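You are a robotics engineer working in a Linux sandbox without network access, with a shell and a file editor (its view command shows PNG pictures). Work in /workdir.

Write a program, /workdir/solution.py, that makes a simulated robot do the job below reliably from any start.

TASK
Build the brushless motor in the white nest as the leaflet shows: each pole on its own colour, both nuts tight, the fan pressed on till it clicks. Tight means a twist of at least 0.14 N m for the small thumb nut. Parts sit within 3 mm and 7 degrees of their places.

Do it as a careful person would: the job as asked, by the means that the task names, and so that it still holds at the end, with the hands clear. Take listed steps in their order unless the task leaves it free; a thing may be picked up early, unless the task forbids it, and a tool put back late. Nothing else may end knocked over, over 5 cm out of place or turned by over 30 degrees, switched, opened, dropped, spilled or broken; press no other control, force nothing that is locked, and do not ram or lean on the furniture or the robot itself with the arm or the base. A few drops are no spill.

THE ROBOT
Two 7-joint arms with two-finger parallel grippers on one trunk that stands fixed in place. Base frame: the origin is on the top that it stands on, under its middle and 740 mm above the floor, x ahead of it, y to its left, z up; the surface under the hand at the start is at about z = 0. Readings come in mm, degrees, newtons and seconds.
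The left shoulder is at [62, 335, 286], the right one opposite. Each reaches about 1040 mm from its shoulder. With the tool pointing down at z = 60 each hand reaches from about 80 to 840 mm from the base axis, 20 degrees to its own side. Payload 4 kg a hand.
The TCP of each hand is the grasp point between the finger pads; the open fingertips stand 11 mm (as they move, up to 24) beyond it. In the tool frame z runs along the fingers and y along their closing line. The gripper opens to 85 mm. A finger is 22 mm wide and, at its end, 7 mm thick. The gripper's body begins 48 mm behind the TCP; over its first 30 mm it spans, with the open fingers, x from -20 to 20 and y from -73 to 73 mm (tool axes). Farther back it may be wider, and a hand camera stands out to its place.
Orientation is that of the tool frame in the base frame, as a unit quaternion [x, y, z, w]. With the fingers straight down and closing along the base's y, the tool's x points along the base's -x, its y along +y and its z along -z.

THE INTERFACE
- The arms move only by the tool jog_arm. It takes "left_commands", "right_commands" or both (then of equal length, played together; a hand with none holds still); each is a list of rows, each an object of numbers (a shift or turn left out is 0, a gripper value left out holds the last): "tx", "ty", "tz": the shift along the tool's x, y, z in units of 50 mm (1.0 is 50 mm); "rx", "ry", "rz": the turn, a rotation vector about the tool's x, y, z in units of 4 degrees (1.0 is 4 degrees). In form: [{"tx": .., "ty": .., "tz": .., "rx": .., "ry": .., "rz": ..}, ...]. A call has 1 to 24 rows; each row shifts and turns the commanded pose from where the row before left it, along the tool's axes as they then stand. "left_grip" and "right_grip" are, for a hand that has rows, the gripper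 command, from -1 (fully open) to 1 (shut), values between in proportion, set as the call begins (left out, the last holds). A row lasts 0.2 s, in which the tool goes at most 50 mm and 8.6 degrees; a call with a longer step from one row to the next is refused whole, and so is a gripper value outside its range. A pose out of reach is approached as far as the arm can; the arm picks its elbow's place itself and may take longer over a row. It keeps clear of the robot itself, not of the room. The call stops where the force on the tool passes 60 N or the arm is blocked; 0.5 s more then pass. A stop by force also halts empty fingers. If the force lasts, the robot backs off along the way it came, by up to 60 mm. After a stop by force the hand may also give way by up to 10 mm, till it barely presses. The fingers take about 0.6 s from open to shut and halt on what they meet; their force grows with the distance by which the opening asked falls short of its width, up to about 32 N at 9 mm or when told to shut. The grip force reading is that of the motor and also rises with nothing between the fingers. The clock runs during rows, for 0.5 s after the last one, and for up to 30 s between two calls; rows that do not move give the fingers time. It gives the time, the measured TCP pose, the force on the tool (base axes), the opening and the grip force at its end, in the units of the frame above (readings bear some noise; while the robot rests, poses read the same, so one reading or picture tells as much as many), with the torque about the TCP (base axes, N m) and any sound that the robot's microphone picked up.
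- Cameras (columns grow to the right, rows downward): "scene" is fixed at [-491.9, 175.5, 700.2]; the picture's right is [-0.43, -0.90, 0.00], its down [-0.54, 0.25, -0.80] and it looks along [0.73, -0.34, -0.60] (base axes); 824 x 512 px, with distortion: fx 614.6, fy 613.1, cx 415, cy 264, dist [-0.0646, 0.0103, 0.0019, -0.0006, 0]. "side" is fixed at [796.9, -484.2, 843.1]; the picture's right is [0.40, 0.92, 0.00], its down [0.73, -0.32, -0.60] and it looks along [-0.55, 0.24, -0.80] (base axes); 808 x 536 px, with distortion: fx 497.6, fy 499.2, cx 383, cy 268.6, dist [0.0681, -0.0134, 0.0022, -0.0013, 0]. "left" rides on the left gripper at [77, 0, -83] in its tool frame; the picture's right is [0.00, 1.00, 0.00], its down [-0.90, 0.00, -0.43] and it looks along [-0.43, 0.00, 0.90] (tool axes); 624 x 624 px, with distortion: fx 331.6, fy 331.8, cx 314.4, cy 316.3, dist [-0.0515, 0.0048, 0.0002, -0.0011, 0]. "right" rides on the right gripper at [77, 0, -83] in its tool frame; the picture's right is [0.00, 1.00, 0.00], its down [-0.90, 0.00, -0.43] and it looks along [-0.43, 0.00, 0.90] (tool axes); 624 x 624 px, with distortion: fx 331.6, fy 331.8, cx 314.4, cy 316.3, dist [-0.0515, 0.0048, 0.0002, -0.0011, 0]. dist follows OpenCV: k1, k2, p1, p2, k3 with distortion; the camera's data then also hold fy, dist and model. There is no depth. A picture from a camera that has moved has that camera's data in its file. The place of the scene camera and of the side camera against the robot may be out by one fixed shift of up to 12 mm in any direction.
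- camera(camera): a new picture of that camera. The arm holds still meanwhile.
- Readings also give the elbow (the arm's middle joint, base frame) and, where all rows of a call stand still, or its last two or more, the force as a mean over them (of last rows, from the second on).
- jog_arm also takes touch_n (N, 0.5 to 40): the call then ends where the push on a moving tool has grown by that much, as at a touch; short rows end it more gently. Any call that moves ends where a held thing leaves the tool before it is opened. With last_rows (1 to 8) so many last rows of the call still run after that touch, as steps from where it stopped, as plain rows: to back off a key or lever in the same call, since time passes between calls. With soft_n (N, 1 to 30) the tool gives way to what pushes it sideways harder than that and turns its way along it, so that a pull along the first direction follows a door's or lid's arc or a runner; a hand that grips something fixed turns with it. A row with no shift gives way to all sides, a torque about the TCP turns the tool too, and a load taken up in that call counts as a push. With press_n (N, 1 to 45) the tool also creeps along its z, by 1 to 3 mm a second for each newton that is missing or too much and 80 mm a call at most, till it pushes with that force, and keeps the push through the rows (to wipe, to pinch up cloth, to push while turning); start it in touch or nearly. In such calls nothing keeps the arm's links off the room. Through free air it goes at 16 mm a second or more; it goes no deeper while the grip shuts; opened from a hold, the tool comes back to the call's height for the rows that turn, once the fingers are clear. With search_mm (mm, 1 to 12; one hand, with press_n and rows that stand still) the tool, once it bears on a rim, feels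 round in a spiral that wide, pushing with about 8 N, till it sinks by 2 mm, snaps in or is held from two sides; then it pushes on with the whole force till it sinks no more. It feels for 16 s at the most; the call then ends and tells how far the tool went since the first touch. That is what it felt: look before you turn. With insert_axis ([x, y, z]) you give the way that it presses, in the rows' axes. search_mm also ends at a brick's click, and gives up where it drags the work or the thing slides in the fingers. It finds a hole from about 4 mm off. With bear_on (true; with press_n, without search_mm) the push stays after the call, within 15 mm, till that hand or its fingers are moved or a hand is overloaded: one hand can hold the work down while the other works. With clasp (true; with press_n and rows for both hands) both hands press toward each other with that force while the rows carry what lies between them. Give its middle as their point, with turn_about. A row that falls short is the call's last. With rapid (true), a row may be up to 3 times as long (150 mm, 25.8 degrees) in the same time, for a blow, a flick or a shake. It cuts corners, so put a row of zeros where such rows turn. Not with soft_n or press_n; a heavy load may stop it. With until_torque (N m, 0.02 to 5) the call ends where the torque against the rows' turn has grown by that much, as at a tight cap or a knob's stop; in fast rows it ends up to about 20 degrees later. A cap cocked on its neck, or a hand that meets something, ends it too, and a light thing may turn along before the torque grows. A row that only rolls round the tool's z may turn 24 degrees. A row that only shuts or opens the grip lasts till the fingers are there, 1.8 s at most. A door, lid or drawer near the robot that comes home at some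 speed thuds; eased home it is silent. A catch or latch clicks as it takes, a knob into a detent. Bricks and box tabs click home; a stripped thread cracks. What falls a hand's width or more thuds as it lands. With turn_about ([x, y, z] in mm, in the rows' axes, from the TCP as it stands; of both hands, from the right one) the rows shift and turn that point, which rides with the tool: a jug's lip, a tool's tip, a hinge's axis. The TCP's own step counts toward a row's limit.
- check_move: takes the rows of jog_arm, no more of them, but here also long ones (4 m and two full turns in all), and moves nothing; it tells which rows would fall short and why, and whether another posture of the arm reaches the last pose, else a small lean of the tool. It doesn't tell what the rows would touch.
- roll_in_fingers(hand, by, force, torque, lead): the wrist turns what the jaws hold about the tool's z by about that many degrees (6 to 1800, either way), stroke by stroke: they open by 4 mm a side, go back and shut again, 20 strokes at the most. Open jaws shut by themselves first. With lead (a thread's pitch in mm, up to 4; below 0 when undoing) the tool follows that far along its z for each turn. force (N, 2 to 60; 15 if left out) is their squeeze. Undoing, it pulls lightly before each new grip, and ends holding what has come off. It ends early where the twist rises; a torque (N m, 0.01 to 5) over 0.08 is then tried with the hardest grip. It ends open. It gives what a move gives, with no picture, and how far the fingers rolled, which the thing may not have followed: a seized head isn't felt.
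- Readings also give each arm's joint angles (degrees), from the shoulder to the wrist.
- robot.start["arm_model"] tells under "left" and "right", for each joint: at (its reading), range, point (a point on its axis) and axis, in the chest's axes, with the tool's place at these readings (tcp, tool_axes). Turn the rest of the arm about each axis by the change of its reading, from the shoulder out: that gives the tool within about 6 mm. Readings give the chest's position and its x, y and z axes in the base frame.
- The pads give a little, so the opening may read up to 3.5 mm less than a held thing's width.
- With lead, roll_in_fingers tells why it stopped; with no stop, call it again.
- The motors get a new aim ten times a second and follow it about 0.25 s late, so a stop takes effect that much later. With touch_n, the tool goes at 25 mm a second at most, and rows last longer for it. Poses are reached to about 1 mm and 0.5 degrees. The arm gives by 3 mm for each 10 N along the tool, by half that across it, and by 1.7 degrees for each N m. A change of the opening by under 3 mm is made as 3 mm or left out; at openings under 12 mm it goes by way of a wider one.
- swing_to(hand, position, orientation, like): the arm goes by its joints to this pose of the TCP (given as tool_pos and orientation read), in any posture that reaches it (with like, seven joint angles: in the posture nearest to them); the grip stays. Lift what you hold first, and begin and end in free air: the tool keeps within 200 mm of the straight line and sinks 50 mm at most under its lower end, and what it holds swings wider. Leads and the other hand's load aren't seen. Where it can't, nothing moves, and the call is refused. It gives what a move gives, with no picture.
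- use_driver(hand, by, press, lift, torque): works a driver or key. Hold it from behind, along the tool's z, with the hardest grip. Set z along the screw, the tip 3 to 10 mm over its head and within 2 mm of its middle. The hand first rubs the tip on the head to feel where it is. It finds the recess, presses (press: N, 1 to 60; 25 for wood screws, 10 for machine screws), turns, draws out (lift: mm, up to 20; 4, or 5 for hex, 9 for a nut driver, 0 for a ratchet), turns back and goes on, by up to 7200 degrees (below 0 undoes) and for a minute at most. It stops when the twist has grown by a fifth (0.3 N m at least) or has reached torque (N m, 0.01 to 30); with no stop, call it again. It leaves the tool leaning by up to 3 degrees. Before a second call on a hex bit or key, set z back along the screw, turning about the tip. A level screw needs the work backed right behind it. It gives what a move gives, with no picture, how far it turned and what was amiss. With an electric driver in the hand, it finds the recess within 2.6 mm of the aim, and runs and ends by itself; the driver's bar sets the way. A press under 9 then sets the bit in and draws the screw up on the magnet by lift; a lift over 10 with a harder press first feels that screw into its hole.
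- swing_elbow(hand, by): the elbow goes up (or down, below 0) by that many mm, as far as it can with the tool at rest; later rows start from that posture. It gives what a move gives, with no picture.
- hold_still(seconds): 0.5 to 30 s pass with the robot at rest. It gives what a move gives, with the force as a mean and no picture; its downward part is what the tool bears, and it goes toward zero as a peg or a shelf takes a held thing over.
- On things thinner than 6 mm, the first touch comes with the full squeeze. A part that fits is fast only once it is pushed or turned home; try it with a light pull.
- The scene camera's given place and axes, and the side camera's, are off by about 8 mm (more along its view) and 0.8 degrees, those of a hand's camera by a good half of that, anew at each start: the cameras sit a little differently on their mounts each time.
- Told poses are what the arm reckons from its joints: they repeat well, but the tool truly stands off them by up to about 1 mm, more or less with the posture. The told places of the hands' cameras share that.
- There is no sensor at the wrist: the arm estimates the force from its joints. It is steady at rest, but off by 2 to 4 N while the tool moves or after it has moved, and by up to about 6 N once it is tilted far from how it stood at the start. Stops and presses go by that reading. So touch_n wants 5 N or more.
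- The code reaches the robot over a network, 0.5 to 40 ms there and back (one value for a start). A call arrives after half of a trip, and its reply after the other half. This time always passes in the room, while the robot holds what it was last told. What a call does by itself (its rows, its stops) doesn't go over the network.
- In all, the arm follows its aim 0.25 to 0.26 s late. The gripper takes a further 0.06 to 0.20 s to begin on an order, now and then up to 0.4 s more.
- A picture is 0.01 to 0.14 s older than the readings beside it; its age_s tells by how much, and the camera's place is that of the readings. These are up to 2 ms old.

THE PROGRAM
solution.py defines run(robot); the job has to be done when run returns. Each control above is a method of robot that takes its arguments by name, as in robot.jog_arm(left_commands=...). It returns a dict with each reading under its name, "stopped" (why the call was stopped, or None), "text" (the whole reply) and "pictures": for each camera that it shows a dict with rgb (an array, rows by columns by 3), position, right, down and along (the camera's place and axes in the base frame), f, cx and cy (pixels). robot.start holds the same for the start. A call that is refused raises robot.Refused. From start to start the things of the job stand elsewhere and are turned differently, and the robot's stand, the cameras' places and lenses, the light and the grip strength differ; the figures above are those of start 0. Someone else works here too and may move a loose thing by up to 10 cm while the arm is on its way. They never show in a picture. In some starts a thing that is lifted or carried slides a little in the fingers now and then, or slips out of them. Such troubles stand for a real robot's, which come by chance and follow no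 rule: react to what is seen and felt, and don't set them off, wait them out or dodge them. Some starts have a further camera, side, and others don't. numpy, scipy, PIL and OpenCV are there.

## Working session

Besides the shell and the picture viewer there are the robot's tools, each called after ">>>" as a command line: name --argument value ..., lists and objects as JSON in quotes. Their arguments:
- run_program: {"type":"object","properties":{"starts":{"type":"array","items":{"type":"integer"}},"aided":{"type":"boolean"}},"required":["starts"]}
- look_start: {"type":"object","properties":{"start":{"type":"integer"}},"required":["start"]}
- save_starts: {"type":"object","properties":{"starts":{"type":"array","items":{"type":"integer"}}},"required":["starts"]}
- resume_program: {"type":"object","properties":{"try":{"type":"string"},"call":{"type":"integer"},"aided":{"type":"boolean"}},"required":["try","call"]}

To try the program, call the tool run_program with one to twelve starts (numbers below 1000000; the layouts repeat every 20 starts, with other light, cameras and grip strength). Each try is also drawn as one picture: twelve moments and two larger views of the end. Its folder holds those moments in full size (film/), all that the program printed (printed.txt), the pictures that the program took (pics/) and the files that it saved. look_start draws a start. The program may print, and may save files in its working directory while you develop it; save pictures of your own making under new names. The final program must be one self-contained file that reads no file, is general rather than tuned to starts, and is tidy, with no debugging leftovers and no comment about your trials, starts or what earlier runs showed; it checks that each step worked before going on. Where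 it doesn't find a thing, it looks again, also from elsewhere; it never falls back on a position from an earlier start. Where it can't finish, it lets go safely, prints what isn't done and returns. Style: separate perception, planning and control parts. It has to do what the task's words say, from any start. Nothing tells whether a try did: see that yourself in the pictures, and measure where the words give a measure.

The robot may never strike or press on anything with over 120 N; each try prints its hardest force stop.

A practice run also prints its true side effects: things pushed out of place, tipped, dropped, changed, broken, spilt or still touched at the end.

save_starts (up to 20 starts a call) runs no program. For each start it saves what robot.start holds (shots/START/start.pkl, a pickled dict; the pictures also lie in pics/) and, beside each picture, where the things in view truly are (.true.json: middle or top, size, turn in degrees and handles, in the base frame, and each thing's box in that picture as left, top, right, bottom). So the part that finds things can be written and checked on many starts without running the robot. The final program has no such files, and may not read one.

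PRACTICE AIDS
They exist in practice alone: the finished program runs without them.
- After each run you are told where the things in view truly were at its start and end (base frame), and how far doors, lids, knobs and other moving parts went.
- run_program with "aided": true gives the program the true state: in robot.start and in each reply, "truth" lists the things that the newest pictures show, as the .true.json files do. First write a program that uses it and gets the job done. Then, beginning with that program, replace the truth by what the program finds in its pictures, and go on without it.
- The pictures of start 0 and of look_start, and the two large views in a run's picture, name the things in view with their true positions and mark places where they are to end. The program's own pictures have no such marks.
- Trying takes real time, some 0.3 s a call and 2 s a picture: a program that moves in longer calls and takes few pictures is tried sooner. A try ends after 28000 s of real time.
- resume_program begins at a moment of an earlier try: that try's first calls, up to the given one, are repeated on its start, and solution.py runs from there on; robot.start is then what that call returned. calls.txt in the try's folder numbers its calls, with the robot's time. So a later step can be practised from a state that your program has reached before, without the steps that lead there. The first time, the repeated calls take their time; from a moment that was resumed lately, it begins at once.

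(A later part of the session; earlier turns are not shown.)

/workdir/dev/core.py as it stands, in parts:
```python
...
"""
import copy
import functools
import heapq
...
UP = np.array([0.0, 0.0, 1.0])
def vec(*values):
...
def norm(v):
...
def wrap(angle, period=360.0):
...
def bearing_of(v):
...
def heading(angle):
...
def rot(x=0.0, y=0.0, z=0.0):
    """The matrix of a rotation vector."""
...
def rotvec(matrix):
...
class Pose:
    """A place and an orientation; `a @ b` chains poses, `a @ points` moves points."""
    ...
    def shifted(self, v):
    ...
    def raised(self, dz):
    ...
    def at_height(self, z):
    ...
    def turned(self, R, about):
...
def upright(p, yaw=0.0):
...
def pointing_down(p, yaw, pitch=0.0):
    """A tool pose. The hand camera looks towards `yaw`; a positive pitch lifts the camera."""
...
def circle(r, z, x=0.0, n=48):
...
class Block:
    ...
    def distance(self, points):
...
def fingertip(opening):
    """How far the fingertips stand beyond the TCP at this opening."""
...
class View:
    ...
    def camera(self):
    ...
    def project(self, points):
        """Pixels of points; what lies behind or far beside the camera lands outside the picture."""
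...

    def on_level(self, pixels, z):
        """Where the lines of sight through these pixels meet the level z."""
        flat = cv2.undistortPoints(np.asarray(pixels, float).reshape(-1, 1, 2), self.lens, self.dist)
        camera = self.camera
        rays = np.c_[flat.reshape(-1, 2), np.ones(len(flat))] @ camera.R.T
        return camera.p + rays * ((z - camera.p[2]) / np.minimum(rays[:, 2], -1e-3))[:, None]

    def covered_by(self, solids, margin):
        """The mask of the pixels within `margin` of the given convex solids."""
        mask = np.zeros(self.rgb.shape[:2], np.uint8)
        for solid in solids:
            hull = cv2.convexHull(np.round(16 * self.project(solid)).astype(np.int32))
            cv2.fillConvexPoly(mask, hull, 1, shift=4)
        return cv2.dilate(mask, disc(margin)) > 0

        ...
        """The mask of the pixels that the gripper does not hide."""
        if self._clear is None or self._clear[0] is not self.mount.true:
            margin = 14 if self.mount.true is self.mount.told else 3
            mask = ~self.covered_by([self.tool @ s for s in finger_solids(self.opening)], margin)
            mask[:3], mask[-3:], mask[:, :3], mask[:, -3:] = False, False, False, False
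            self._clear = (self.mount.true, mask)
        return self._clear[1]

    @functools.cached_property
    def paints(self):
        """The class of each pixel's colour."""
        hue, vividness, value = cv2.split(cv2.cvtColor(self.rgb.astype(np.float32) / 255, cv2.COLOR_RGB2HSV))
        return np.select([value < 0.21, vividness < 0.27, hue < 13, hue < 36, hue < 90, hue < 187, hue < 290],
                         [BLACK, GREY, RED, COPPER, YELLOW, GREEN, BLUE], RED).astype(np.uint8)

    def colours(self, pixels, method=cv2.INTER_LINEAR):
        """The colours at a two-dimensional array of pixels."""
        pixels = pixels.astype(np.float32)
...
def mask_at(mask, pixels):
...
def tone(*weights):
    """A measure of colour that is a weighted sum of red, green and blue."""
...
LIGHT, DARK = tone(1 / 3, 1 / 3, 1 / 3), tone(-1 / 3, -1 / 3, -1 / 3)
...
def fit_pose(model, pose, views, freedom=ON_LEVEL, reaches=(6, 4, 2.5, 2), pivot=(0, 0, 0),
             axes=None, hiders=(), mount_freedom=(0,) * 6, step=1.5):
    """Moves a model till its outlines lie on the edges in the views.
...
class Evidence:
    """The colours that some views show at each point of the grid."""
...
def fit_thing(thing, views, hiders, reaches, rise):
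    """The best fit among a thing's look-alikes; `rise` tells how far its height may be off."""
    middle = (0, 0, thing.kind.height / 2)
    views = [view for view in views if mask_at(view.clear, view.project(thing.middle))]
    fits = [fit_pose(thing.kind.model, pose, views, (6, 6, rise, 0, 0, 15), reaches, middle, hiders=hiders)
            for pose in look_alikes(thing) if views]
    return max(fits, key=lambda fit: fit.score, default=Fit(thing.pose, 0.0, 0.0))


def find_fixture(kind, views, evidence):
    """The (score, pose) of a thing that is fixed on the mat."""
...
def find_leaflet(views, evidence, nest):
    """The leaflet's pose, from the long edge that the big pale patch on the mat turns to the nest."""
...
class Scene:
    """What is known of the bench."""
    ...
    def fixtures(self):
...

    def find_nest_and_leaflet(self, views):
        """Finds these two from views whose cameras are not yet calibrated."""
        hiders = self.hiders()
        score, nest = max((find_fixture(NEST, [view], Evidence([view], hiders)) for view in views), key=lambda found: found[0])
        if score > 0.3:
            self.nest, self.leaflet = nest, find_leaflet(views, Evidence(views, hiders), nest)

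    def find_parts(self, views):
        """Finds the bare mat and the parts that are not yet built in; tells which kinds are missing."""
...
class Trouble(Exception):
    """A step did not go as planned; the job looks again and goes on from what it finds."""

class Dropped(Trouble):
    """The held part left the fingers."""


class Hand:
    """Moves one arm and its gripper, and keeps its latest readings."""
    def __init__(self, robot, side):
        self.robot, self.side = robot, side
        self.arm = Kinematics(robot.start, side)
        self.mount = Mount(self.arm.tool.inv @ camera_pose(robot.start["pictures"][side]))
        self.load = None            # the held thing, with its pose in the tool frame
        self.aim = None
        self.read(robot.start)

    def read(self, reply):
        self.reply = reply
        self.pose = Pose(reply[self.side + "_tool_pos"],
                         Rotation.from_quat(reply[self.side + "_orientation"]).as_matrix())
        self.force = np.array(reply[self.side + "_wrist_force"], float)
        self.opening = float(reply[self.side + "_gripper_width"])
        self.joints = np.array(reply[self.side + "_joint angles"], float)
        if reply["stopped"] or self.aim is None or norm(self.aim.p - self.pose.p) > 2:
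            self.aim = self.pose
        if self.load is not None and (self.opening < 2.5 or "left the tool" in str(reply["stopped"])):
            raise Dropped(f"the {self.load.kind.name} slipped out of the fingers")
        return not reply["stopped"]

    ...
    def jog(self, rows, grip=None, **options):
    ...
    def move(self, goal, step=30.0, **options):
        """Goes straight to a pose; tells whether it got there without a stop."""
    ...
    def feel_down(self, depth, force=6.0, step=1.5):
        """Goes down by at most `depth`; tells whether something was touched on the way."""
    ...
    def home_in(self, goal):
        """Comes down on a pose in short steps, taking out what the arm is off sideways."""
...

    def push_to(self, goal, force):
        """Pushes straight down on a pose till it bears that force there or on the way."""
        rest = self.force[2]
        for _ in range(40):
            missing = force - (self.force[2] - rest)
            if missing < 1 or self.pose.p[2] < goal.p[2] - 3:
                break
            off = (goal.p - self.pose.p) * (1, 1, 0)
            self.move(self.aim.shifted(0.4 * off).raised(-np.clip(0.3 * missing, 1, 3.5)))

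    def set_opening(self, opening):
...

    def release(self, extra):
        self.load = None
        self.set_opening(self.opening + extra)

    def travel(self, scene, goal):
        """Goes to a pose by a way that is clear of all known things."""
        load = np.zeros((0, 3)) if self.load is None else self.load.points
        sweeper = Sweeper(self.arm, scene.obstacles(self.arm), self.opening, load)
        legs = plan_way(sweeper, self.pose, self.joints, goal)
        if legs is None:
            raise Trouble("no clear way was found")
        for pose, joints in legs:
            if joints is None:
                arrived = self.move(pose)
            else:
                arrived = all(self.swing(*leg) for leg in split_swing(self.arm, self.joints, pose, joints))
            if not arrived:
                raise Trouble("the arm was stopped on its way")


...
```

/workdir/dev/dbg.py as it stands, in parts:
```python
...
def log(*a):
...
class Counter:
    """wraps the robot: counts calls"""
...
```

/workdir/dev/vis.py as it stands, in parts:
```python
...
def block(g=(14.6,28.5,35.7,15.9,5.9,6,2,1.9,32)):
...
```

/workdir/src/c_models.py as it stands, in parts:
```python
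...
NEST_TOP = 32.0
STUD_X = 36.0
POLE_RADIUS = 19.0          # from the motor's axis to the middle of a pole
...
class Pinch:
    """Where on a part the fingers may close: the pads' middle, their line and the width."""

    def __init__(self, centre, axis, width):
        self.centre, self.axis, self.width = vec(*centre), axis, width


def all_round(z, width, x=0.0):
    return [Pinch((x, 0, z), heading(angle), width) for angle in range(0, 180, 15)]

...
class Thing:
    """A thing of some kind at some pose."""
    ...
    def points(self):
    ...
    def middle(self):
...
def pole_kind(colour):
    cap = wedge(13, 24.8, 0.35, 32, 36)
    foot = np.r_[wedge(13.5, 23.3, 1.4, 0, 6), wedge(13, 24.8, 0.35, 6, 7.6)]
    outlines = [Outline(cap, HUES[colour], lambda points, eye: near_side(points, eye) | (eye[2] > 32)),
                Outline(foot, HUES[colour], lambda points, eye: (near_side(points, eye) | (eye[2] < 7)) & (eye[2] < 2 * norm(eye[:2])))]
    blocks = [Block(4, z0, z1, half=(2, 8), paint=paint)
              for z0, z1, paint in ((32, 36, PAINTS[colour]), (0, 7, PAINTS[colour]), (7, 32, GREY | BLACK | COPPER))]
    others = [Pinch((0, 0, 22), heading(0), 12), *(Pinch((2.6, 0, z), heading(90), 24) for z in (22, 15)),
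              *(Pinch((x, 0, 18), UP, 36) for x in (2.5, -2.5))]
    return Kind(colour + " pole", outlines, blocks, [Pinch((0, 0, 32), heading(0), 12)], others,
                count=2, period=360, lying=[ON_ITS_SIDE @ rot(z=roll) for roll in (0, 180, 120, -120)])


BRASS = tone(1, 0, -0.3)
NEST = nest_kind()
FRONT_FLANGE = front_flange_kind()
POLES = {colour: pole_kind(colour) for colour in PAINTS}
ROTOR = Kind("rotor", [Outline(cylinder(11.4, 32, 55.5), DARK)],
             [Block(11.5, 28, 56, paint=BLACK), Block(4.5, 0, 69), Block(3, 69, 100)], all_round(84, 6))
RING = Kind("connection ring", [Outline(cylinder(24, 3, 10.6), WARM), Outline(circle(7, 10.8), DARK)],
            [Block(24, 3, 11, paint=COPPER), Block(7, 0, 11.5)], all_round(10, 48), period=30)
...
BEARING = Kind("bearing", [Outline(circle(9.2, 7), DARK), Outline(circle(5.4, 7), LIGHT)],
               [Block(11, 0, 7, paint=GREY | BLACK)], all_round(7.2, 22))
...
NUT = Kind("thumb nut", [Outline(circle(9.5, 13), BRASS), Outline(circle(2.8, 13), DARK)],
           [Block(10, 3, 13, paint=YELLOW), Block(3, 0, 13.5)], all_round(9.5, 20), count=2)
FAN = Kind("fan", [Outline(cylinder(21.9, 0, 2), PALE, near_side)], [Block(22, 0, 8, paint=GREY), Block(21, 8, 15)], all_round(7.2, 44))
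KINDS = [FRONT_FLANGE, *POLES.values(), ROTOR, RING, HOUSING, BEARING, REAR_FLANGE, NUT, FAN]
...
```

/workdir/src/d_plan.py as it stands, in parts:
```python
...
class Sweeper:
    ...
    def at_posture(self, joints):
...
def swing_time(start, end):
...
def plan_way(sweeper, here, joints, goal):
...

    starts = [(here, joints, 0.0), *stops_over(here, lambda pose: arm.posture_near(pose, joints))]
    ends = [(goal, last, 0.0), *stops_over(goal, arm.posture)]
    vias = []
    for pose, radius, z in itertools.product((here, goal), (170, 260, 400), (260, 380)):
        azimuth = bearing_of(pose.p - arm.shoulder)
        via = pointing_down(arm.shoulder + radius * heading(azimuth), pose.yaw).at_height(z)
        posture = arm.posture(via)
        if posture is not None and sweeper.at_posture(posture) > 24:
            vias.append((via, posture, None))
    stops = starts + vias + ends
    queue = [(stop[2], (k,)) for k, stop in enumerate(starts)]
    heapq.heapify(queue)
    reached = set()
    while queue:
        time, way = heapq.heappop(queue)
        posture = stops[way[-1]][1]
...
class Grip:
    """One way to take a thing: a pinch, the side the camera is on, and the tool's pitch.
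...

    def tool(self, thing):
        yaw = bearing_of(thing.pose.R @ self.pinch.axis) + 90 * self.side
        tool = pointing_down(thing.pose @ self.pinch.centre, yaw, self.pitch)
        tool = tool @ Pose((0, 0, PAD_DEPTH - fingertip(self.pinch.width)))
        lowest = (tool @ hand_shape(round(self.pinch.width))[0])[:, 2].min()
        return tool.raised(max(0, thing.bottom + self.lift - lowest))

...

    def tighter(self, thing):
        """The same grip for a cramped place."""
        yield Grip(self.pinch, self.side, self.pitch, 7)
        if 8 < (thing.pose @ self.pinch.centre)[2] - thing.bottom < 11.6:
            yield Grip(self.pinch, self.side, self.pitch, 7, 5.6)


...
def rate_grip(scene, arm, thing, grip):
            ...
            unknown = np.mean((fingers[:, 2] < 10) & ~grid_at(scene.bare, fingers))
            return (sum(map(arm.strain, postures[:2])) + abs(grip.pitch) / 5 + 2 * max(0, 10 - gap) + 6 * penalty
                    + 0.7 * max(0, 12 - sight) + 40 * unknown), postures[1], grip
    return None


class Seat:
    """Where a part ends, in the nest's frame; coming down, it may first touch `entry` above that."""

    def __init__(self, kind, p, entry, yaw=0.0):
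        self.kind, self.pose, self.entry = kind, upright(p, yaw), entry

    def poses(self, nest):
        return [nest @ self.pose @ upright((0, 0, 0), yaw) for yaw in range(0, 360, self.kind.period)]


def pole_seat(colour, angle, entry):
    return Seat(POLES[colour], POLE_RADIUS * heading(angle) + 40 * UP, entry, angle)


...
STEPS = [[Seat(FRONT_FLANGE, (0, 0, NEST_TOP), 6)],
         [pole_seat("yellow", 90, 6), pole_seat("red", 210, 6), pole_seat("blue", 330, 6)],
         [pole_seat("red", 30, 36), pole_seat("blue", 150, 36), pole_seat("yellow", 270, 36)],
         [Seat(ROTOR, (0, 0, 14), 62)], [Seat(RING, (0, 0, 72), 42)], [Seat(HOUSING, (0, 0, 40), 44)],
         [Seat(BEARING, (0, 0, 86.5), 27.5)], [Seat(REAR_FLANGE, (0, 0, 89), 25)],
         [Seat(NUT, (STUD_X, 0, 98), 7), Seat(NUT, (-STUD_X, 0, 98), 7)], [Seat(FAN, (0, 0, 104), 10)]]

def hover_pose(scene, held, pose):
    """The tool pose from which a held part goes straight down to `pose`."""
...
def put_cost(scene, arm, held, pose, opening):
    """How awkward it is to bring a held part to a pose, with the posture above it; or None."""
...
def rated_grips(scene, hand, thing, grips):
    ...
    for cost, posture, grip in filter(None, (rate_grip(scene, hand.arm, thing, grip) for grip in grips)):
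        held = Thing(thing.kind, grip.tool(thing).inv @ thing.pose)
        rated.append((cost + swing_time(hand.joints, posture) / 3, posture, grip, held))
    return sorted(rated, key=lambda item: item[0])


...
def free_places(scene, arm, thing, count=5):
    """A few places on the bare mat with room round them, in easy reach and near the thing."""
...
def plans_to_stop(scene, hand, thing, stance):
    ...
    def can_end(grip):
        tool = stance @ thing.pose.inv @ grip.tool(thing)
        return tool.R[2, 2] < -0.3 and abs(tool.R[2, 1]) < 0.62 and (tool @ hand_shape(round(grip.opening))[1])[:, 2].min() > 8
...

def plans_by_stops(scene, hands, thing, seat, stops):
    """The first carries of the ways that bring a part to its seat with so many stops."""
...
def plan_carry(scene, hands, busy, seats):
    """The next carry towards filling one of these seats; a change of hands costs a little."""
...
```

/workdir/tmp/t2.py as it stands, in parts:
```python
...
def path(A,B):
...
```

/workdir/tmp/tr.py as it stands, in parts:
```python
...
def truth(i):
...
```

```bash
cd /workdir && python3 - <<'E'
p='src/c_models.py'; s=open(p).read()
s=s.replace('''    """Where on a part the fingers may close: the pads' middle, their line and the width."""

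    def __init__(self, centre, axis, width):
        self.centre, self.axis, self.width = vec(*centre), axis, width
''','''    """Where on a part the fingers may close: the pads' middle, their line and the width.

    Fingers that come turned by `skew` turn the part into line as they close.
    """

    def __init__(self, centre, axis, width, skew=0.0):
        self.centre, self.axis, self.width, self.skew = vec(*centre), axis, width, skew
''')
s=s.replace('''    others = [Pinch((0, 0, 22), heading(0), 12), *(Pinch((2.6, 0, z), heading(90), 24) for z in (22, 15)),
''','''    others = [*(Pinch((0, 0, 22), heading(0), 12, skew) for skew in (0, 20, -20)),
              *(Pinch((2.6, 0, z), heading(90), 24) for z in (22, 15)),
''')
s=s.replace('''BRASS = tone(1, 0, -0.3)
''','''def tab_turn(view, pose):
    """By how much the twelve copper tabs of the connection ring are turned against its pose."""
    angles = np.arange(0, 360, 1.5)
    pixels = view.project(pose @ np.array([[r * heading(a) + 11 * UP for a in angles] for r in (18, 19.5, 21)]))
    light = LIGHT(view.colours(pixels)).mean(0)
    board = ndimage.median_filter(light, 21, mode="wrap")
    marks = np.minimum(np.abs(light - board), 25) * mask_at(view.clear, pixels).all(0)
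    return np.degrees(np.angle(marks @ np.exp(12j * np.radians(angles)))) / 12


BRASS = tone(1, 0, -0.3)
''')
open(p,'w').write(s)

p='src/d_plan.py'; s=open(p).read()
s=s.replace('''    def tool(self, thing):
        yaw = bearing_of(thing.pose.R @ self.pinch.axis) + 90 * self.side
''','''    def tool(self, thing):
        yaw = bearing_of(thing.pose.R @ self.pinch.axis) + 90 * self.side + self.pinch.skew
''')
s=s.replace('''    def tighter(self, thing):
        """The same grip for a cramped place."""
        yield Grip(self.pinch, self.side, self.pitch, 7)
''','''    def held(self, thing, tool):
        """The thing in the frame of a tool that has closed on it."""
        pose = tool.inv @ thing.pose
        centre, axis = pose @ self.pinch.centre, pose.R @ self.pinch.axis
        lean = np.cross(axis * np.sign(axis[1]), (0, 1, 0))
        lean *= np.degrees(np.arcsin(norm(lean))) / max(norm(lean), 1e-9)
        return Thing(thing.kind, pose.turned(rot(*lean), centre).shifted(-centre * (0, 1, 0)))

    def tighter(self, thing):
        """The same grip for a cramped place."""
        if self.pinch.skew:
            return
        yield Grip(self.pinch, self.side, self.pitch, 7)
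''')
s=s.replace('''        held = Thing(thing.kind, grip.tool(thing).inv @ thing.pose)
        rated.append((cost + swing_time(hand.joints, posture) / 3, posture, grip, held))
''','''        rated.append((cost + swing_time(hand.joints, posture) / 3, posture, grip, grip.held(thing, grip.tool(thing))))
''')
s=s.replace("tool = stance @ thing.pose.inv @ grip.tool(thing)","tool = stance @ grip.held(thing, grip.tool(thing)).pose.inv")
s=s.replace("+ 6 * penalty\n","+ 6 * penalty + abs(grip.pinch.skew) / 2\n")
s=s.replace("        if posture is not None and sweeper.at_posture(posture) > 24:","        if z >= min(here.p[2], goal.p[2]) and posture is not None and sweeper.at_posture(posture) > 24:")
s=s.replace('''class Seat:
    """Where a part ends, in the nest's frame; coming down, it may first touch `entry` above that."""

    def __init__(self, kind, p, entry, yaw=0.0):
        self.kind, self.pose, self.entry = kind, upright(p, yaw), entry
''','''class Seat:
    """Where a part ends, in the nest's frame.

    Coming down, it may first touch `entry` above that, and it must come to within `play` of it.
    """

    def __init__(self, kind, p, entry, play=2.8, yaw=0.0):
        self.kind, self.pose, self.entry, self.play = kind, upright(p, yaw), entry, play
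''')
s=s.replace('''def pole_seat(colour, angle, entry):
    return Seat(POLES[colour], POLE_RADIUS * heading(angle) + 40 * UP, entry, angle)
''','''def pole_seat(colour, angle, between):
    """Between two neighbours, on which the fingertips land, a pole slides down the last bit by itself."""
    entry, play = (36, 13) if between else (6, 3.4)
    return Seat(POLES[colour], POLE_RADIUS * heading(angle) + 40 * UP, entry, play, angle)
''')
s=s.replace('", 90, 6)','", 90, False)').replace('", 210, 6)','", 210, False)').replace('", 330, 6)','", 330, False)').replace('", 30, 36)','", 30, True)').replace('", 150, 36)','", 150, True)').replace('", 270, 36)','", 270, True)')
s=s.replace("Seat(BEARING, (0, 0, 86.5), 27.5)","Seat(BEARING, (0, 0, 86.5), 27.5, 22)").replace("(STUD_X, 0, 98), 7)","(STUD_X, 0, 98), 7, 5.6)").replace("(-STUD_X, 0, 98), 7)","(-STUD_X, 0, 98), 7, 5.6)").replace("(0, 0, 104), 10)","(0, 0, 104), 10, 5)")
open(p,'w').write(s)

p='src/e_control.py'; s=open(p).read()
s=s.replace('''class Dropped(Trouble):
    """The held part left the fingers."""
''','''class NoWay(Trouble):
    """No clear way leads to a pose."""
''')
s=s.replace('''        self.load = None            # the held thing, with its pose in the tool frame
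''','''        self.load = None            # the held thing, with its pose in the tool frame
        self.width = 0.0            # the opening at which it was gripped
        self.nest = None            # where this arm's readings and camera put the nest
''')
s=s.replace('''        if self.load is not None and (self.opening < 2.5 or "left the tool" in str(reply["stopped"])):
            raise Dropped(f"the {self.load.kind.name} slipped out of the fingers")
''','''        if self.load is not None and self.opening < max(self.width - 5, 1.5):
            name, self.load = self.load.kind.name, None
            raise Trouble(f"the {name} slipped out of the fingers")
''')
s=s.replace('''    def release(self, extra):''','''    def close_on(self, width):
        """Grips with full force; tells whether the fingers met something of that width."""
        self.set_opening(max(width - 14, 0))
        self.width = self.opening
        return max(width - 4.5, 1.5) < self.opening < width + 2.5

    def roll(self, **options):
        """Turns what is between the fingers and leaves them open; tells why it stopped."""
        self.load = self.aim = None
        self.read(self.robot.roll_in_fingers(hand=self.side, **options))
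        return self.reply["stopped"] or ""

    def release(self, extra):''')
s=s.replace('raise Trouble("no clear way was found")','raise NoWay("no clear way was found")')
s=s.replace('''    def push_to(self, goal, force):
        """Pushes straight down on a pose till it bears that force there or on the way."""
        rest = self.force[2]
''','''    def push_to(self, goal, force, rest):
        """Pushes straight down on a pose till it bears `force` more than `rest`, there or on the way."""
''')
open(p,'w').write(s)
E
cat > src/f_job.py <<'E'
# ======================================================================================
# The job
# ======================================================================================

POST_HEIGHT = 340.0
# Where a hand looks over the bench from: distance and bearing from its shoulder, and its turn.
POSTS = ((200, 80, 60), (260, 0, 60), (200, 0, 90), (420, -40, 0), (260, 20, -90), (200, -60, -60), (200, -120, -90))
# Where it looks at the nest from: shift to the side, height and turn.
NEST_POSTS = ((0, 230, 0), (0, 130, -75), (45, 130, 0), (0, 90, 0), (-45, 130, 0), (0, 130, 75))
# The shifts to try, in this order, where a part catches on the way into its seat.
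SHIFTS = [np.zeros(3)] + [radius * heading(angle + 45 * ring) for ring, radius in enumerate((0.9, 1.3, 2.0))
                          for angle in (0, 180, 90, 270)]
NUT_TORQUE, NUT_LEAD = 0.2, 0.8
MOST_TROUBLES = 14


class Job:
    def __init__(self, robot):
        self.robot = robot
        self.hands = [Hand(robot, side) for side in ("left", "right")]
        self.scene = Scene([hand.arm.shoulder for hand in self.hands])
        self.steps = [list(seats) for seats in STEPS]
        self.busy = self.hands[0]
        self.surveys = 0

    def build(self):
        """Works through the leaflet; after any trouble it looks again and goes on from there."""
        for troubles in range(MOST_TROUBLES):
            try:
                if troubles:
                    self.recover()
                self.get_ready()
                while self.steps:
                    self.carry(self.steps[0])
                    self.steps = [seats for seats in self.steps if seats]
                break
            except (Trouble, self.robot.Refused) as trouble:
                print("Trouble:", trouble)
        self.stand_clear()
        left = [seat.kind.name for seats in self.steps for seat in seats]
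        print("Not done: " + ", ".join(left) if left else "The motor is built.")

    # ---- Looking over the bench ----

    def post(self, hand, radius, azimuth, turn=0.0):
        azimuth, turn = azimuth * hand.arm.sign, turn * hand.arm.sign
        return pointing_down(hand.arm.shoulder + radius * heading(azimuth), azimuth + 180 + turn, 10).at_height(POST_HEIGHT)

    def nest_post(self, hand, aside, height, turn):
        yaw = bearing_of(self.scene.nest.p - hand.arm.shoulder) + 180
        return pointing_down(self.scene.nest.p + height * UP + aside * heading(yaw + 90), yaw + turn)

    def park(self, hand):
        hand.travel(self.scene, self.post(hand, 280, 100))

    def use(self, hand):
        """Only one hand is over the bench at a time."""
        if self.busy is not hand:
            self.park(self.busy)
        self.busy = hand

    def look_from(self, hand, poses):
        self.use(hand)
        hand.set_opening(0)
        views = []
        for pose in poses:
            with contextlib.suppress(NoWay):
                hand.travel(self.scene, pose)
                views.append(hand.look())
        return views

    def in_turn(self):
        return sorted(self.hands, key=lambda hand: hand is not self.busy)

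    def survey(self):
        """Pictures of the whole bench, each time from slightly different places."""
        shift = (0, 12, -12, 6, -6)[self.surveys % 5]
        self.surveys += 1
        views = []
        for hand in self.in_turn():
            poses = [self.post(hand, radius, azimuth + shift, turn) for radius, azimuth, turn in POSTS]
            if hand.nest is not None:
                poses.append(self.nest_post(hand, 0, 200, -60 * hand.arm.sign))
            views += self.look_from(hand, poses[::-1] if hand is self.busy and hand.nest else poses)
        return views

    def calibrate(self, hand, views):
        """Finds how the hand's camera truly sits, and with it the nest; gives the new pictures."""
        near = self.look_from(hand, [self.nest_post(hand, *post) for post in NEST_POSTS])
        views = near + [view for view in views if view.mount is hand.mount and view.shows(self.scene.nest @ circle(40, NEST_TOP))]
        hand.mount.true = hand.mount.told
        fit = fit_pose(NEST.model, self.scene.nest, views, reaches=(20, 14, 10, 8, 8, 8, 5), mount_freedom=(9, 9, 9, 0.5, 0.5, 0.5))
        if len(near) < 4 or fit.score < 0.6:
            raise Trouble("the pictures of the nest do not agree")
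        hand.nest = self.scene.nest = fit.pose
        return near

    def get_ready(self):
        """Finds out where everything is."""
        scene = self.scene
        if scene.bare is None:
            for hand in self.hands:
                hand.move(hand.aim.at_height(max(POST_HEIGHT, hand.aim.p[2])))
            self.use(self.hands[1])
        views = self.survey()
        if scene.bare is None:
            scene.find_nest_and_leaflet(views)
            if scene.nest is None or scene.leaflet is None:
                raise Trouble("the nest or the leaflet was not found")
            for hand in self.in_turn():
                views += self.calibrate(hand, views)[:1]
            scene.find_nest_and_leaflet(views, keep_nest=True)
        if scene.find_parts(views) and self.surveys == 1:
            scene.find_parts(views + self.survey())

    # ---- Taking a part and setting it down ----

    def carry(self, seats):
        """Brings a part into one of these seats, by way of free places where need be."""
        for _ in range(8):
            plan = plan_carry(self.scene, self.hands, self.busy, seats)
            if plan is None:
                raise Trouble(f"no {seats[0].kind.name} was found that a hand can take")
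            if not self.approach(plan.hand, plan.thing, plan.grip):
                continue
            self.take(plan.hand, plan.thing, plan.grip)
            if plan.seat is None:
                self.set_down(plan.hand, plan.pose)
            else:
                self.fit(plan.hand, plan.seat, plan.pose)
                seats.remove(plan.seat)
                return
        raise Trouble(f"the {seats[0].kind.name} would not come into a good grip")

    def approach(self, hand, thing, grip):
        """Goes near a thing and looks at it; tells whether it lies as the plan took it to."""
        self.use(hand)
        hand.set_opening(grip.opening)
        hand.travel(self.scene, grip.approach(thing))
        view = hand.look()
        hiders = self.scene.in_front(thing, view)
        fit = fit_thing(thing, [view], hiders, (12, 8, 5, 3, 2), 0.3)
        if fit.score < 0.45 or fit.length < 30:
            raise Trouble(f"the {thing.kind.name} is not where it was")
        before, thing.pose = thing.pose, fit.pose
        if thing.kind is RING:
            thing.pose = fit.pose @ upright((0, 0, 0), tab_turn(view, fit.pose))
        return norm(thing.pose.p - before.p) < 5 and norm(rotvec(thing.pose.R @ before.R.T)) < 8

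    def take(self, hand, thing, grip):
        tool = grip.tool(thing)
        hand.move(grip.approach(thing))
        if not hand.move(tool.raised(3), 10, touch_n=8):
            raise Trouble(f"the fingers met something near the {thing.kind.name}")
        hand.home_in(tool)
        if not hand.close_on(grip.pinch.width):
            raise Trouble(f"the fingers did not close on the {thing.kind.name}")
        hand.load = grip.held(thing, hand.pose)
        self.scene.loose.remove(thing)
        self.measure_load(hand, hand.look(), lifted=False)
        hand.move(hand.aim.raised(35 if thing.kind is ROTOR else 14))

    def measure_load(self, hand, view, lifted):
        """Finds how the part sits in the fingers: closing shifts it sideways, and later it may sink."""
        load, tool = hand.load, view.tool
        axes = upright((0, 0, 0), tool.yaw).R
        freedom = (0.15, 0.1, 3, 0, 0, 0.3) if lifted else (2, 0.5, 0.1, 0, 0, 2)
        fit = fit_pose(load.kind.model, tool @ load.pose, [view], freedom, (8, 6, 4, 2.5, 2), axes=axes)
        if fit.score > 0.35:
            load.pose = tool.inv @ fit.pose

    def set_down(self, hand, pose):
        """Sets the held part down on the mat."""
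        hand.travel(self.scene, hover_pose(self.scene, hand.load, pose))
        self.measure_load(hand, hand.look(), lifted=True)
        hand.home_in((pose @ hand.load.pose.inv).raised(5))
        if not hand.feel_down(12, step=1.0):
            raise Trouble(f"the {hand.load.kind.name} did not touch the mat")
        hand.move(hand.pose.raised(0.5))
        self.scene.loose.append(Thing(hand.load.kind, pose))
        depth = fingertip(0) - (hand.load.points[:, 2].min() - 8)
        hand.release(12)
        hand.move(hand.aim @ Pose((0, 0, -depth)), 15)

    # ---- Fitting a part ----

    def fit(self, hand, seat, pose):
        """Puts the held part into its seat, makes it fast and checks it."""
        scene, kind = self.scene, seat.kind
        hand.travel(scene, hover_pose(scene, hand.load, pose))
        view = hand.look()
        self.measure_load(hand, view, lifted=True)
        nest = scene.nest_in(view, hand.nest, Thing(kind, view.tool @ hand.load.pose))
        part = Thing(kind, nest @ scene.nest.inv @ pose)
        rest = hand.force[2]
        self.lower(hand, seat, part.pose @ hand.load.pose.inv, nest, rest)
        if kind is NUT:
            self.tighten(hand)
        else:
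            hand.move(hand.pose.raised(0.5))
            hand.release(6)
        scene.built.append(part)
        self.rise(hand)
        if kind in (BEARING, FAN):
            self.press_home(hand, part)
            self.rise(hand)
        self.check_seat(hand, part)

    def lower(self, hand, seat, tool, nest, rest):
        """Lowers the held part to a tool pose, feeling about where it catches on the way."""
        height = seat.entry + 3
        if seat.kind in POLES.values() and seat.entry > seat.play > 6:
            outward = 1.5 * nest.R @ seat.pose.R[:, 0]
            hand.home_in(tool.shifted(outward).raised(height))
            hand.feel_down(height - 16)
            height = hand.pose.p[2] - tool.p[2]
        for shift in SHIFTS:
            hand.home_in(tool.shifted(shift).raised(height))
            hand.feel_down(height + 3)
            if seat.kind is BEARING:
                hand.push_to(tool.shifted(shift), 22, rest)
            height = hand.pose.p[2] - tool.p[2]
            if height < seat.play:
                return
            hand.move(hand.pose.raised(2))
            height += 1
        raise Trouble(f"the {seat.kind.name} does not go into its seat")

    def tighten(self, hand):
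        """Runs the nut that is between the fingers down its stud till it is tight."""
        for _ in range(6):
            if "torque" in hand.roll(by=1800, lead=NUT_LEAD, torque=NUT_TORQUE):
                return
        raise Trouble("the nut does not get tight")

    def press_home(self, hand, part):
        """Presses the bearing down with a fingertip on each side of the shaft, or the fan by its hub."""
        hand.set_opening(10 if part.kind is BEARING else 0)
        tool = Pose(part.pose @ (0, 0, part.kind.height + fingertip(hand.opening)), hand.aim.R)
        height = hand.aim.p[2] - tool.p[2]
        hand.home_in(tool.raised(min(height - 3, 26 if part.kind is BEARING else 8)))
        rest = hand.force[2]
        hand.feel_down(hand.aim.p[2] - tool.p[2] + 3)
        hand.push_to(tool, 45, rest)

    def rise(self, hand):
        """Takes the fingers straight up till they are clear of the motor."""
        top = max(thing.points[:, 2].max() for thing in self.scene.fixtures()[:1] + self.scene.built)
        hand.move(hand.pose.at_height(max(hand.pose.p[2] + 5, top + fingertip(0) + 12)), 15)

    def check_seat(self, hand, part):
        view = hand.look()
        fit_pose(part.kind.model, part.pose, [view], (2, 2, 0.3, 0, 0, 3), hiders=self.scene.in_front(part, view))

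    # ---- Getting out of trouble ----

    def recover(self):
        """Frees the working hand and takes it up, so that the bench can be looked over again."""
        hand = self.busy
        hand.jog([{}, {}])
        if hand.load is None:
            hand.set_opening(max(hand.opening + 4, min(hand.width + 6, hand.opening + 18)))
        lowest = hand.pose.p[2] - fingertip(0) - (0 if hand.load is None else hand.load.kind.height)
        hand.move(hand.pose.raised(max(125 - lowest, 0)), 15)
        if hand.load is not None:
            pose = plan_aside(self.scene, hand)
            if pose is None:
                raise Trouble(f"there is no free place for the {hand.load.kind.name}")
            self.set_down(hand, pose)

    def stand_clear(self):
        with contextlib.suppress(Trouble, self.robot.Refused):
            if self.steps:
                self.recover()
            self.park(self.busy)


def run(robot):
    Job(robot).build()
E
python3 - <<'E'
p='/workdir/src/a_base.py'; s=open(p).read()
s=s.replace("import copy\n","import contextlib\nimport copy\n"); open(p,'w').write(s)
p='/workdir/src/b_vision.py'; s=open(p).read()
s=s.replace('''    @functools.cached_property
    def paints''','''    def shows(self, points):
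        return bool(np.all(mask_at(self.clear, self.project(points))))

    @functools.cached_property
    def paints'''); 
i=s.index('    def on_level'); j=s.index('    def covered_by'); s=s[:i]+s[j:]
open(p,'w').write(s)
p='/workdir/src/c_search.py'; s=open(p).read()
s=s.replace("if mask_at(view.clear, view.project(thing.middle))]","if mask_at(view.clear, view.project(thing.points)).any()]")
s=s.replace('''    def find_nest_and_leaflet(self, views):
        """Finds these two from views whose cameras are not yet calibrated."""
        hiders = self.hiders()
        score, nest = max((find_fixture(NEST, [view], Evidence([view], hiders)) for view in views), key=lambda found: found[0])
        if score > 0.3:
            self.nest, self.leaflet = nest, find_leaflet(views, Evidence(views, hiders), nest)
''','''    def in_front(self, thing, view):
        """The solids of other things that may hide a part of this one in a view."""
        rays = np.linspace(thing.points[::3], view.camera.p, 60)[2:].reshape(-1, 3)
        others = [other for other in self.fixtures() + self.loose + self.built if other is not thing]
        return [block.points for other in others for block in other.blocks if block.distance(rays).min() < -0.5]

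    def nest_in(self, view, guess, load):
        """The nest's pose as a view from above it shows it, past the load and what is built."""
        hiders = [solid for thing in (load, *self.built) for solid in thing.solids]
        fit = fit_pose(NEST.model, guess, [view], (3, 3, 0.3, 0, 0, 1), hiders=hiders)
        return fit.pose if fit.score > 0.6 and fit.length > 60 else guess

    def find_nest_and_leaflet(self, views, keep_nest=False):
        """Finds these two; the views need not agree well with each other."""
        self.leaflet = None
        hiders = self.hiders()
        if not keep_nest:
            score, nest = max((find_fixture(NEST, [view], Evidence([view], hiders)) for view in views), key=lambda item: item[0])
            self.nest = nest if score > 0.3 else None
        if self.nest is not None:
            self.leaflet = find_leaflet(views, Evidence(views, hiders), self.nest)
''')
open(p,'w').write(s)
p='/workdir/src/d_plan.py'; s=open(p).read()
s=s.replace('''def plans_by_stops(''','''def plan_aside(scene, hand):
    """A pose on a free place at which a hand can set down what it holds, or None."""
    thing = Thing(hand.load.kind, hand.pose @ hand.load.pose)
    stance = min(thing.kind.stances, key=lambda stance: norm(stance.R[2] - thing.pose.R[2]))
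    ends = []
    for (place, cost), yaw in itertools.product(free_places(scene, hand.arm, thing), range(0, 360, 30)):
        end = put_cost(scene, hand.arm, hand.load, upright(place, yaw) @ stance, hand.opening + 12)
        if end is not None:
            ends.append((cost + end[0] + swing_time(hand.joints, end[1]), upright(place, yaw) @ stance))
    return min(ends, key=lambda end: end[0])[1] if ends else None


def plans_by_stops(''')
open(p,'w').write(s)
E
cat > dev/trial.py <<'E'
"""Runs core.Job with logs; the job itself never sees the truth."""
from dbg import *
import core, sys, re, time, copyreg, traceback
sys.path.insert(0, '/workdir/tmp')
ALL = {k.name: k for k in vars(core).values() if isinstance(k, Kind)} | {k.name: k for k in KINDS}
def kind_named(n): return ALL[n]
copyreg.pickle(Kind, lambda k: (kind_named, (k.name,)))
class Spy(Counter):
    t = 0
    def __getattr__(s, name):
        f = Counter.__getattr__(s, name)
        def call(**k):
            r = f(**k)
            if name != 'camera':
                s.t = r['time_s']
                side = k.get('hand') or ('left' if 'left_commands' in k else 'right')
                opts = {a: (round(v, 2) if isinstance(v, float) else v) for a, v in k.items() if not a.endswith('commands') and a not in ('hand', 'position', 'orientation', 'like')}
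                line = f"{s.n} {name[:5]} {side[0]} {opts or ''} at {np.array(r[side + '_tool_pos'])} F {np.array(r[side + '_wrist_force'])} w {r[side + '_gripper_width']} t {r['time_s']} {(r['stopped'] or '')[:90]} {r.get('heard') or ''}"
                with open('moves.txt', 'a') as o: print(line, file=o)
                if r.get('heard') or (r['stopped'] and 'touch_n' not in k): log('  !', line[:260])
            return r
        return call
def near_truth(spy, thing):
    key = thing.kind.name.split(); c = [t for t in spy.truth or [] if key[-1] in t['name'] and (key[-1] not in ('pole', 'flange') or key[0] in t['name'])]
    return min(c, key=lambda t: norm(np.array(t['centre']) - thing.middle), default=None)
def vs_truth(spy, thing):
    t = near_truth(spy, thing)
    if t is None: return ''
    dy = wrap(t['yaw'] - thing.pose.yaw, thing.kind.period) if thing.kind.period >= 30 and thing.stands else 0
    return f"truth-est {(np.array(t['centre']) - thing.middle).round(1)} dyaw {dy:.0f} tilt {t['tilt']:.0f}"
class Trial:
    def __init__(s, robot, state=None, cls=Job):
        s.spy = spy = Spy(robot); s.shots = []; s.fits = []; s.t0 = time.time()
        if state:
            st = pickle.load(open(state, 'rb')); s.job = st['job']; s.job.__class__ = cls; spy.n = st['n']; s.job.robot = spy
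            for h in s.job.hands: h.robot = spy
        else: s.job = cls(spy)
        look = Hand.look
        def spy_look(h):
            v = look(h); v.n = spy.n; v.side = h.side; v.truth = spy.truth; s.shots.append(v); return v
        Hand.look = spy_look
        fit0 = core.fit_pose; s.quiet = 0
        def spy_fit(model, pose, views, *a, **k):
            f = fit0(model, pose, views, *a, **k)
            if not s.quiet and len(views) == 1:
                v = views[0]; name = ([q.name for q in ALL.values() if q.model is model] + ['model'])[0]
                who = sys._getframe(1).f_code.co_name
                s.fits.append(dict(n=v.n, name=name, who=who, start=pose, pose=f.pose, score=f.score, length=f.length, hiders=k.get('hiders', ())))
                if who != 'fit_thing' and who != '<listcomp>':
                    log(f'    {v.n} {who} {name}: {((f.pose.p - pose.p) @ upright((0,0,0), v.tool.yaw).R).round(1)} {wrap(f.pose.yaw - pose.yaw):.1f}deg s{f.score:.2f} l{f.length:.0f}')
            return f
        core.fit_pose = spy_fit
        ft = core.fit_thing
        def spy_ft(thing, views, *a, **k):
            f = ft(thing, views, *a, **k)
            if not s.quiet: log(f'    {views[0].n} look {thing.kind.name}: {(f.pose.p - thing.pose.p).round(1)} {norm(rotvec(f.pose.R @ thing.pose.R.T)):.0f}deg s{f.score:.2f} l{f.length:.0f}', vs_truth(spy, Thing(thing.kind, f.pose)))
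            return f
        core.fit_thing = spy_ft
        def wrap_method(owner, name, before=None, after=None, quiet=False):
            if not hasattr(owner, name): return
            f = getattr(owner, name)
            def g(*a, **k):
                if before: before(*a, **k)
                s.quiet += quiet
                try: r = f(*a, **k)
                finally: s.quiet -= quiet
                if after: after(r, *a, **k)
                return r
            setattr(owner, name, g)
        s.wrap = wrap_method
        wrap_method(Scene, 'find_parts', quiet=True, after=lambda r, sc, v: log('parts', spy.n, 'missing', [k.name for k in r], 'lying', [(t.kind.name, t.middle.round()) for t in sc.loose if not t.stands]))
        wrap_method(Scene, 'find_nest_and_leaflet', quiet=True)
        wrap_method(Job, 'calibrate', after=lambda r, j, h, v: log('calib', h.side, h.nest.p.round(1), (h.mount.true.p - h.mount.told.p).round(1), len(r)))
        wrap_method(core, 'plan_carry', after=lambda p, *a: p and log(f"--- {spy.n} t{spy.t:.0f} {p.thing.kind.name} {p.hand.side[0]} {p.thing.middle.round()} " + ('' if p.seat else f'-> stop {p.pose.p.round()} tilt {p.pose.tilt:.0f} ') + f"pitch {p.grip.pitch} w{p.grip.pinch.width}/{p.grip.opening:.0f} c{p.cost:.0f}"))
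        wrap_method(Job, 'carry', before=lambda j, seats: s.save())
        wrap_method(Job, 'recover', before=lambda j: (s.save(), log('RECOVER', spy.n)))
        wrap_method(Hand, 'close_on', after=lambda r, h, w: log(f'    {spy.n} width {h.opening}'))
        s.goal = None
        wrap_method(Job, 'lower', before=lambda j, h, seat, tool, *a: setattr(s, 'goal', tool), after=lambda *a: setattr(s, 'goal', None))
        wrap_method(Hand, 'feel_down', after=lambda r, h, *a, **k: log(f"    {spy.n} feel {'hit' if r else 'free'} {((h.pose.p - s.goal.p) @ upright((0,0,0), h.pose.yaw).R).round(1) if s.goal else h.pose.p} F{h.force.round()}"))
        wrap_method(Hand, 'push_to', after=lambda r, h, g, *a, **k: log(f"    {spy.n} pushed {(h.pose.p - g.p).round(1)} F{h.force.round()}"))
        wrap_method(Hand, 'roll', after=lambda r, h, *a, **k: log(f"    {spy.n} roll z {h.pose.p[2]:.1f} {r[:60]}"))
        wrap_method(Job, 'check_seat', after=lambda r, j, h, part, *a: log('    seat', vs_truth(spy, part)))
        core.print = lambda *a: (log('PRINT', spy.n, *a), print(spy.n, *a))
    def save(s):
        j = s.job; j.robot = None
        keep = [h.reply for h in j.hands]
        for h in j.hands: h.robot = None; h.reply = {k: v for k, v in h.reply.items() if k != 'pictures'}
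        os.makedirs('st', exist_ok=True); pickle.dump(dict(job=j, n=s.spy.n), open(f'st/{s.spy.n}.pkl', 'wb'))
        j.robot = s.spy
        for h, r in zip(j.hands, keep): h.robot = s.spy; h.reply = r
    def end(s):
        for v in s.shots: v._clear = None; v.__dict__.pop('paints', None)
        pickle.dump(dict(shots=s.shots, fits=s.fits), open('shots.pkl', 'wb'))
        log(f'END {s.spy.n} t{s.spy.t:.0f} real {time.time() - s.t0:.0f}')
    def go(s, f=None):
        try: (f or s.job.build)()
        except Exception: log(traceback.format_exc()); print('CRASH')
        s.end()
E
cat > dev/sol_trial.py <<'E'
import sys
sys.path.insert(0, '/workdir/dev')
from trial import *
def run(robot):
    Trial(robot).go()
E
cp dev/sol_trial.py solution.py; python3 dev/build.py; python3 -m pyflakes dev/core.py 2>&1 | head; python3 -c "import solution"
```

```text
python3.13: No module named pyflakes
```

>>> run_program --starts '[81,84]' --aided true

```text
start 81: the program ran to its end; ended at 1296 s after 626 calls; force stops 0; side effects: none; picture: runs/030_start81/film.png
truly, at the start (base frame, mm): front flange middle [105.0, 141.0, 36.0], turned 31.0 degrees; red stator pole middle [377.0, -349.0, 18.0], turned 121.0 degrees; yellow stator pole middle [306.0, 70.0, 18.0], turned -144.0 degrees; blue stator pole middle [420.0, -463.0, 18.0], turned 136.0 degrees; red stator pole middle [214.0, -55.0, 18.0], turned -36.0 degrees; yellow stator pole middle [414.0, -173.0, 18.0], turned -56.0 degrees; blue stator pole middle [422.0, -128.0, 18.0], turned 65.0 degrees; magnet rotor middle [395.0, 75.0, 56.0], turned -90.0 degrees; connection ring middle [326.0, 248.0, 6.0], turned -148.0 degrees; stator housing middle [178.0, 243.0, 24.0], turned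 161.0 degrees; rear bearing middle [456.0, -55.0, 4.0], turned 125.0 degrees; rear flange middle [463.0, -313.0, 5.0], turned -113.0 degrees; small thumb nut middle [292.0, -447.0, 7.0], turned 172.0 degrees; small thumb nut middle [135.0, -109.0, 7.0], turned 32.0 degrees; cooling fan middle [220.0, 38.0, 8.0], turned 51.0 degrees; leaflet middle [632.0, -22.0, 133.0], turned -99.0 degrees
truly, at the end (base frame, mm): front flange middle [300.0, -50.0, 68.0], turned -90.0 degrees; red stator pole middle [291.0, -34.0, 58.0], turned 120.0 degrees; yellow stator pole middle [281.0, -50.0, 58.0], turned 179.0 degrees; blue stator pole middle [309.0, -34.0, 58.0], turned 61.0 degrees; red stator pole middle [310.0, -67.0, 58.0], turned -59.0 degrees; yellow stator pole middle [318.0, -50.0, 58.0], turned 2.0 degrees; blue stator pole middle [290.0, -67.0, 58.0], turned -122.0 degrees; connection ring middle [300.0, -50.0, 78.0], turned 180.0 degrees; stator housing middle [300.0, -50.0, 64.0], turned 166.0 degrees; rear bearing middle [301.0, -50.0, 90.0], turned 135.0 degrees; rear flange middle [301.0, -50.0, 93.0], turned -90.0 degrees; small thumb nut middle [300.0, -14.0, 104.0], turned 142.0 degrees; small thumb nut middle [300.0, -86.0, 104.0], turned 55.0 degrees; cooling fan middle [300.0, -50.0, 112.0], turned 70.0 degrees
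221 Trouble: the blue pole slipped out of the fingers
271 Trouble: it found no way there; nothing moved
626 The motor is built.

start 84: the program ran to its end; ended at 2026 s after 980 calls; force stops 0; side effects: none; picture: runs/030_start84/film.png
truly, at the start (base frame, mm): front flange middle [427.0, 323.0, 36.0], turned -134.0 degrees; red stator pole middle [244.0, -134.0, 6.0], turned 78.0 degrees; yellow stator pole middle [415.0, -16.0, 18.0], turned 139.0 degrees; blue stator pole middle [426.0, -154.0, 18.0], turned 64.0 degrees; red stator pole middle [330.0, -128.0, 22.0], turned -27.0 degrees; yellow stator pole middle [485.0, -186.0, 18.0], turned -63.0 degrees; blue stator pole middle [138.0, 52.0, 18.0], turned -150.0 degrees; magnet rotor middle [395.0, 175.0, 56.0], turned -90.0 degrees; connection ring middle [252.0, 148.0, 6.0], turned -113.0 degrees; stator housing middle [383.0, 450.0, 24.0], turned 144.0 degrees; rear bearing middle [472.0, 28.0, 4.0], turned 20.0 degrees; rear flange middle [268.0, -312.0, 5.0], turned -45.0 degrees; small thumb nut middle [191.0, 105.0, 7.0], turned 1.0 degrees; small thumb nut middle [177.0, -61.0, 7.0], turned 111.0 degrees; cooling fan middle [128.0, 232.0, 8.0], turned 47.0 degrees; leaflet middle [637.0, 6.0, 133.0], turned -97.0 degrees
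truly, at the end (base frame, mm): front flange middle [300.0, 50.0, 68.0], turned 91.0 degrees; red stator pole middle [291.0, 66.0, 58.0], turned 120.0 degrees; yellow stator pole middle [282.0, 50.0, 58.0], turned -180.0 degrees; blue stator pole middle [309.0, 67.0, 58.0], turned 62.0 degrees; red stator pole middle [310.0, 35.0, 58.0], turned -59.0 degrees; yellow stator pole middle [319.0, 51.0, 58.0], turned 1.0 degrees; blue stator pole middle [291.0, 34.0, 58.0], turned -117.0 degrees; magnet rotor middle [300.0, 50.0, 64.0], turned -91.0 degrees; connection ring middle [300.0, 51.0, 78.0], turned -122.0 degrees; stator housing middle [300.0, 51.0, 64.0], turned 17.0 degrees; rear bearing middle [301.0, 51.0, 90.0], turned -13.0 degrees; rear flange middle [300.0, 51.0, 93.0], turned -89.0 degrees; small thumb nut middle [300.0, 86.0, 104.0], turned -38.0 degrees; small thumb nut middle [301.0, 14.0, 105.0], turned 125.0 degrees; cooling fan middle [128.0, 232.0, 8.0], turned 47.0 degrees
446 Trouble: the nut does not get tight
508 Trouble: no thumb nut was found that a hand can take
548 Trouble: no thumb nut was found that a hand can take
586 Trouble: no thumb nut was found that a hand can take
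625 Trouble: no thumb nut was found that a hand can take
664 Trouble: no thumb nut was found that a hand can take
702 Trouble: no thumb nut was found that a hand can take
742 Trouble: no thumb nut was found that a hand can take
780 Trouble: no thumb nut was found that a hand can take
820 Trouble: no thumb nut was found that a hand can take
859 Trouble: no thumb nut was found that a hand can take
897 Trouble: no thumb nut was found that a hand can take
937 Trouble: no thumb nut was found that a hand can take
975 Trouble: no thumb nut was found that a hand can take
980 Not done: thumb nut, fan
```

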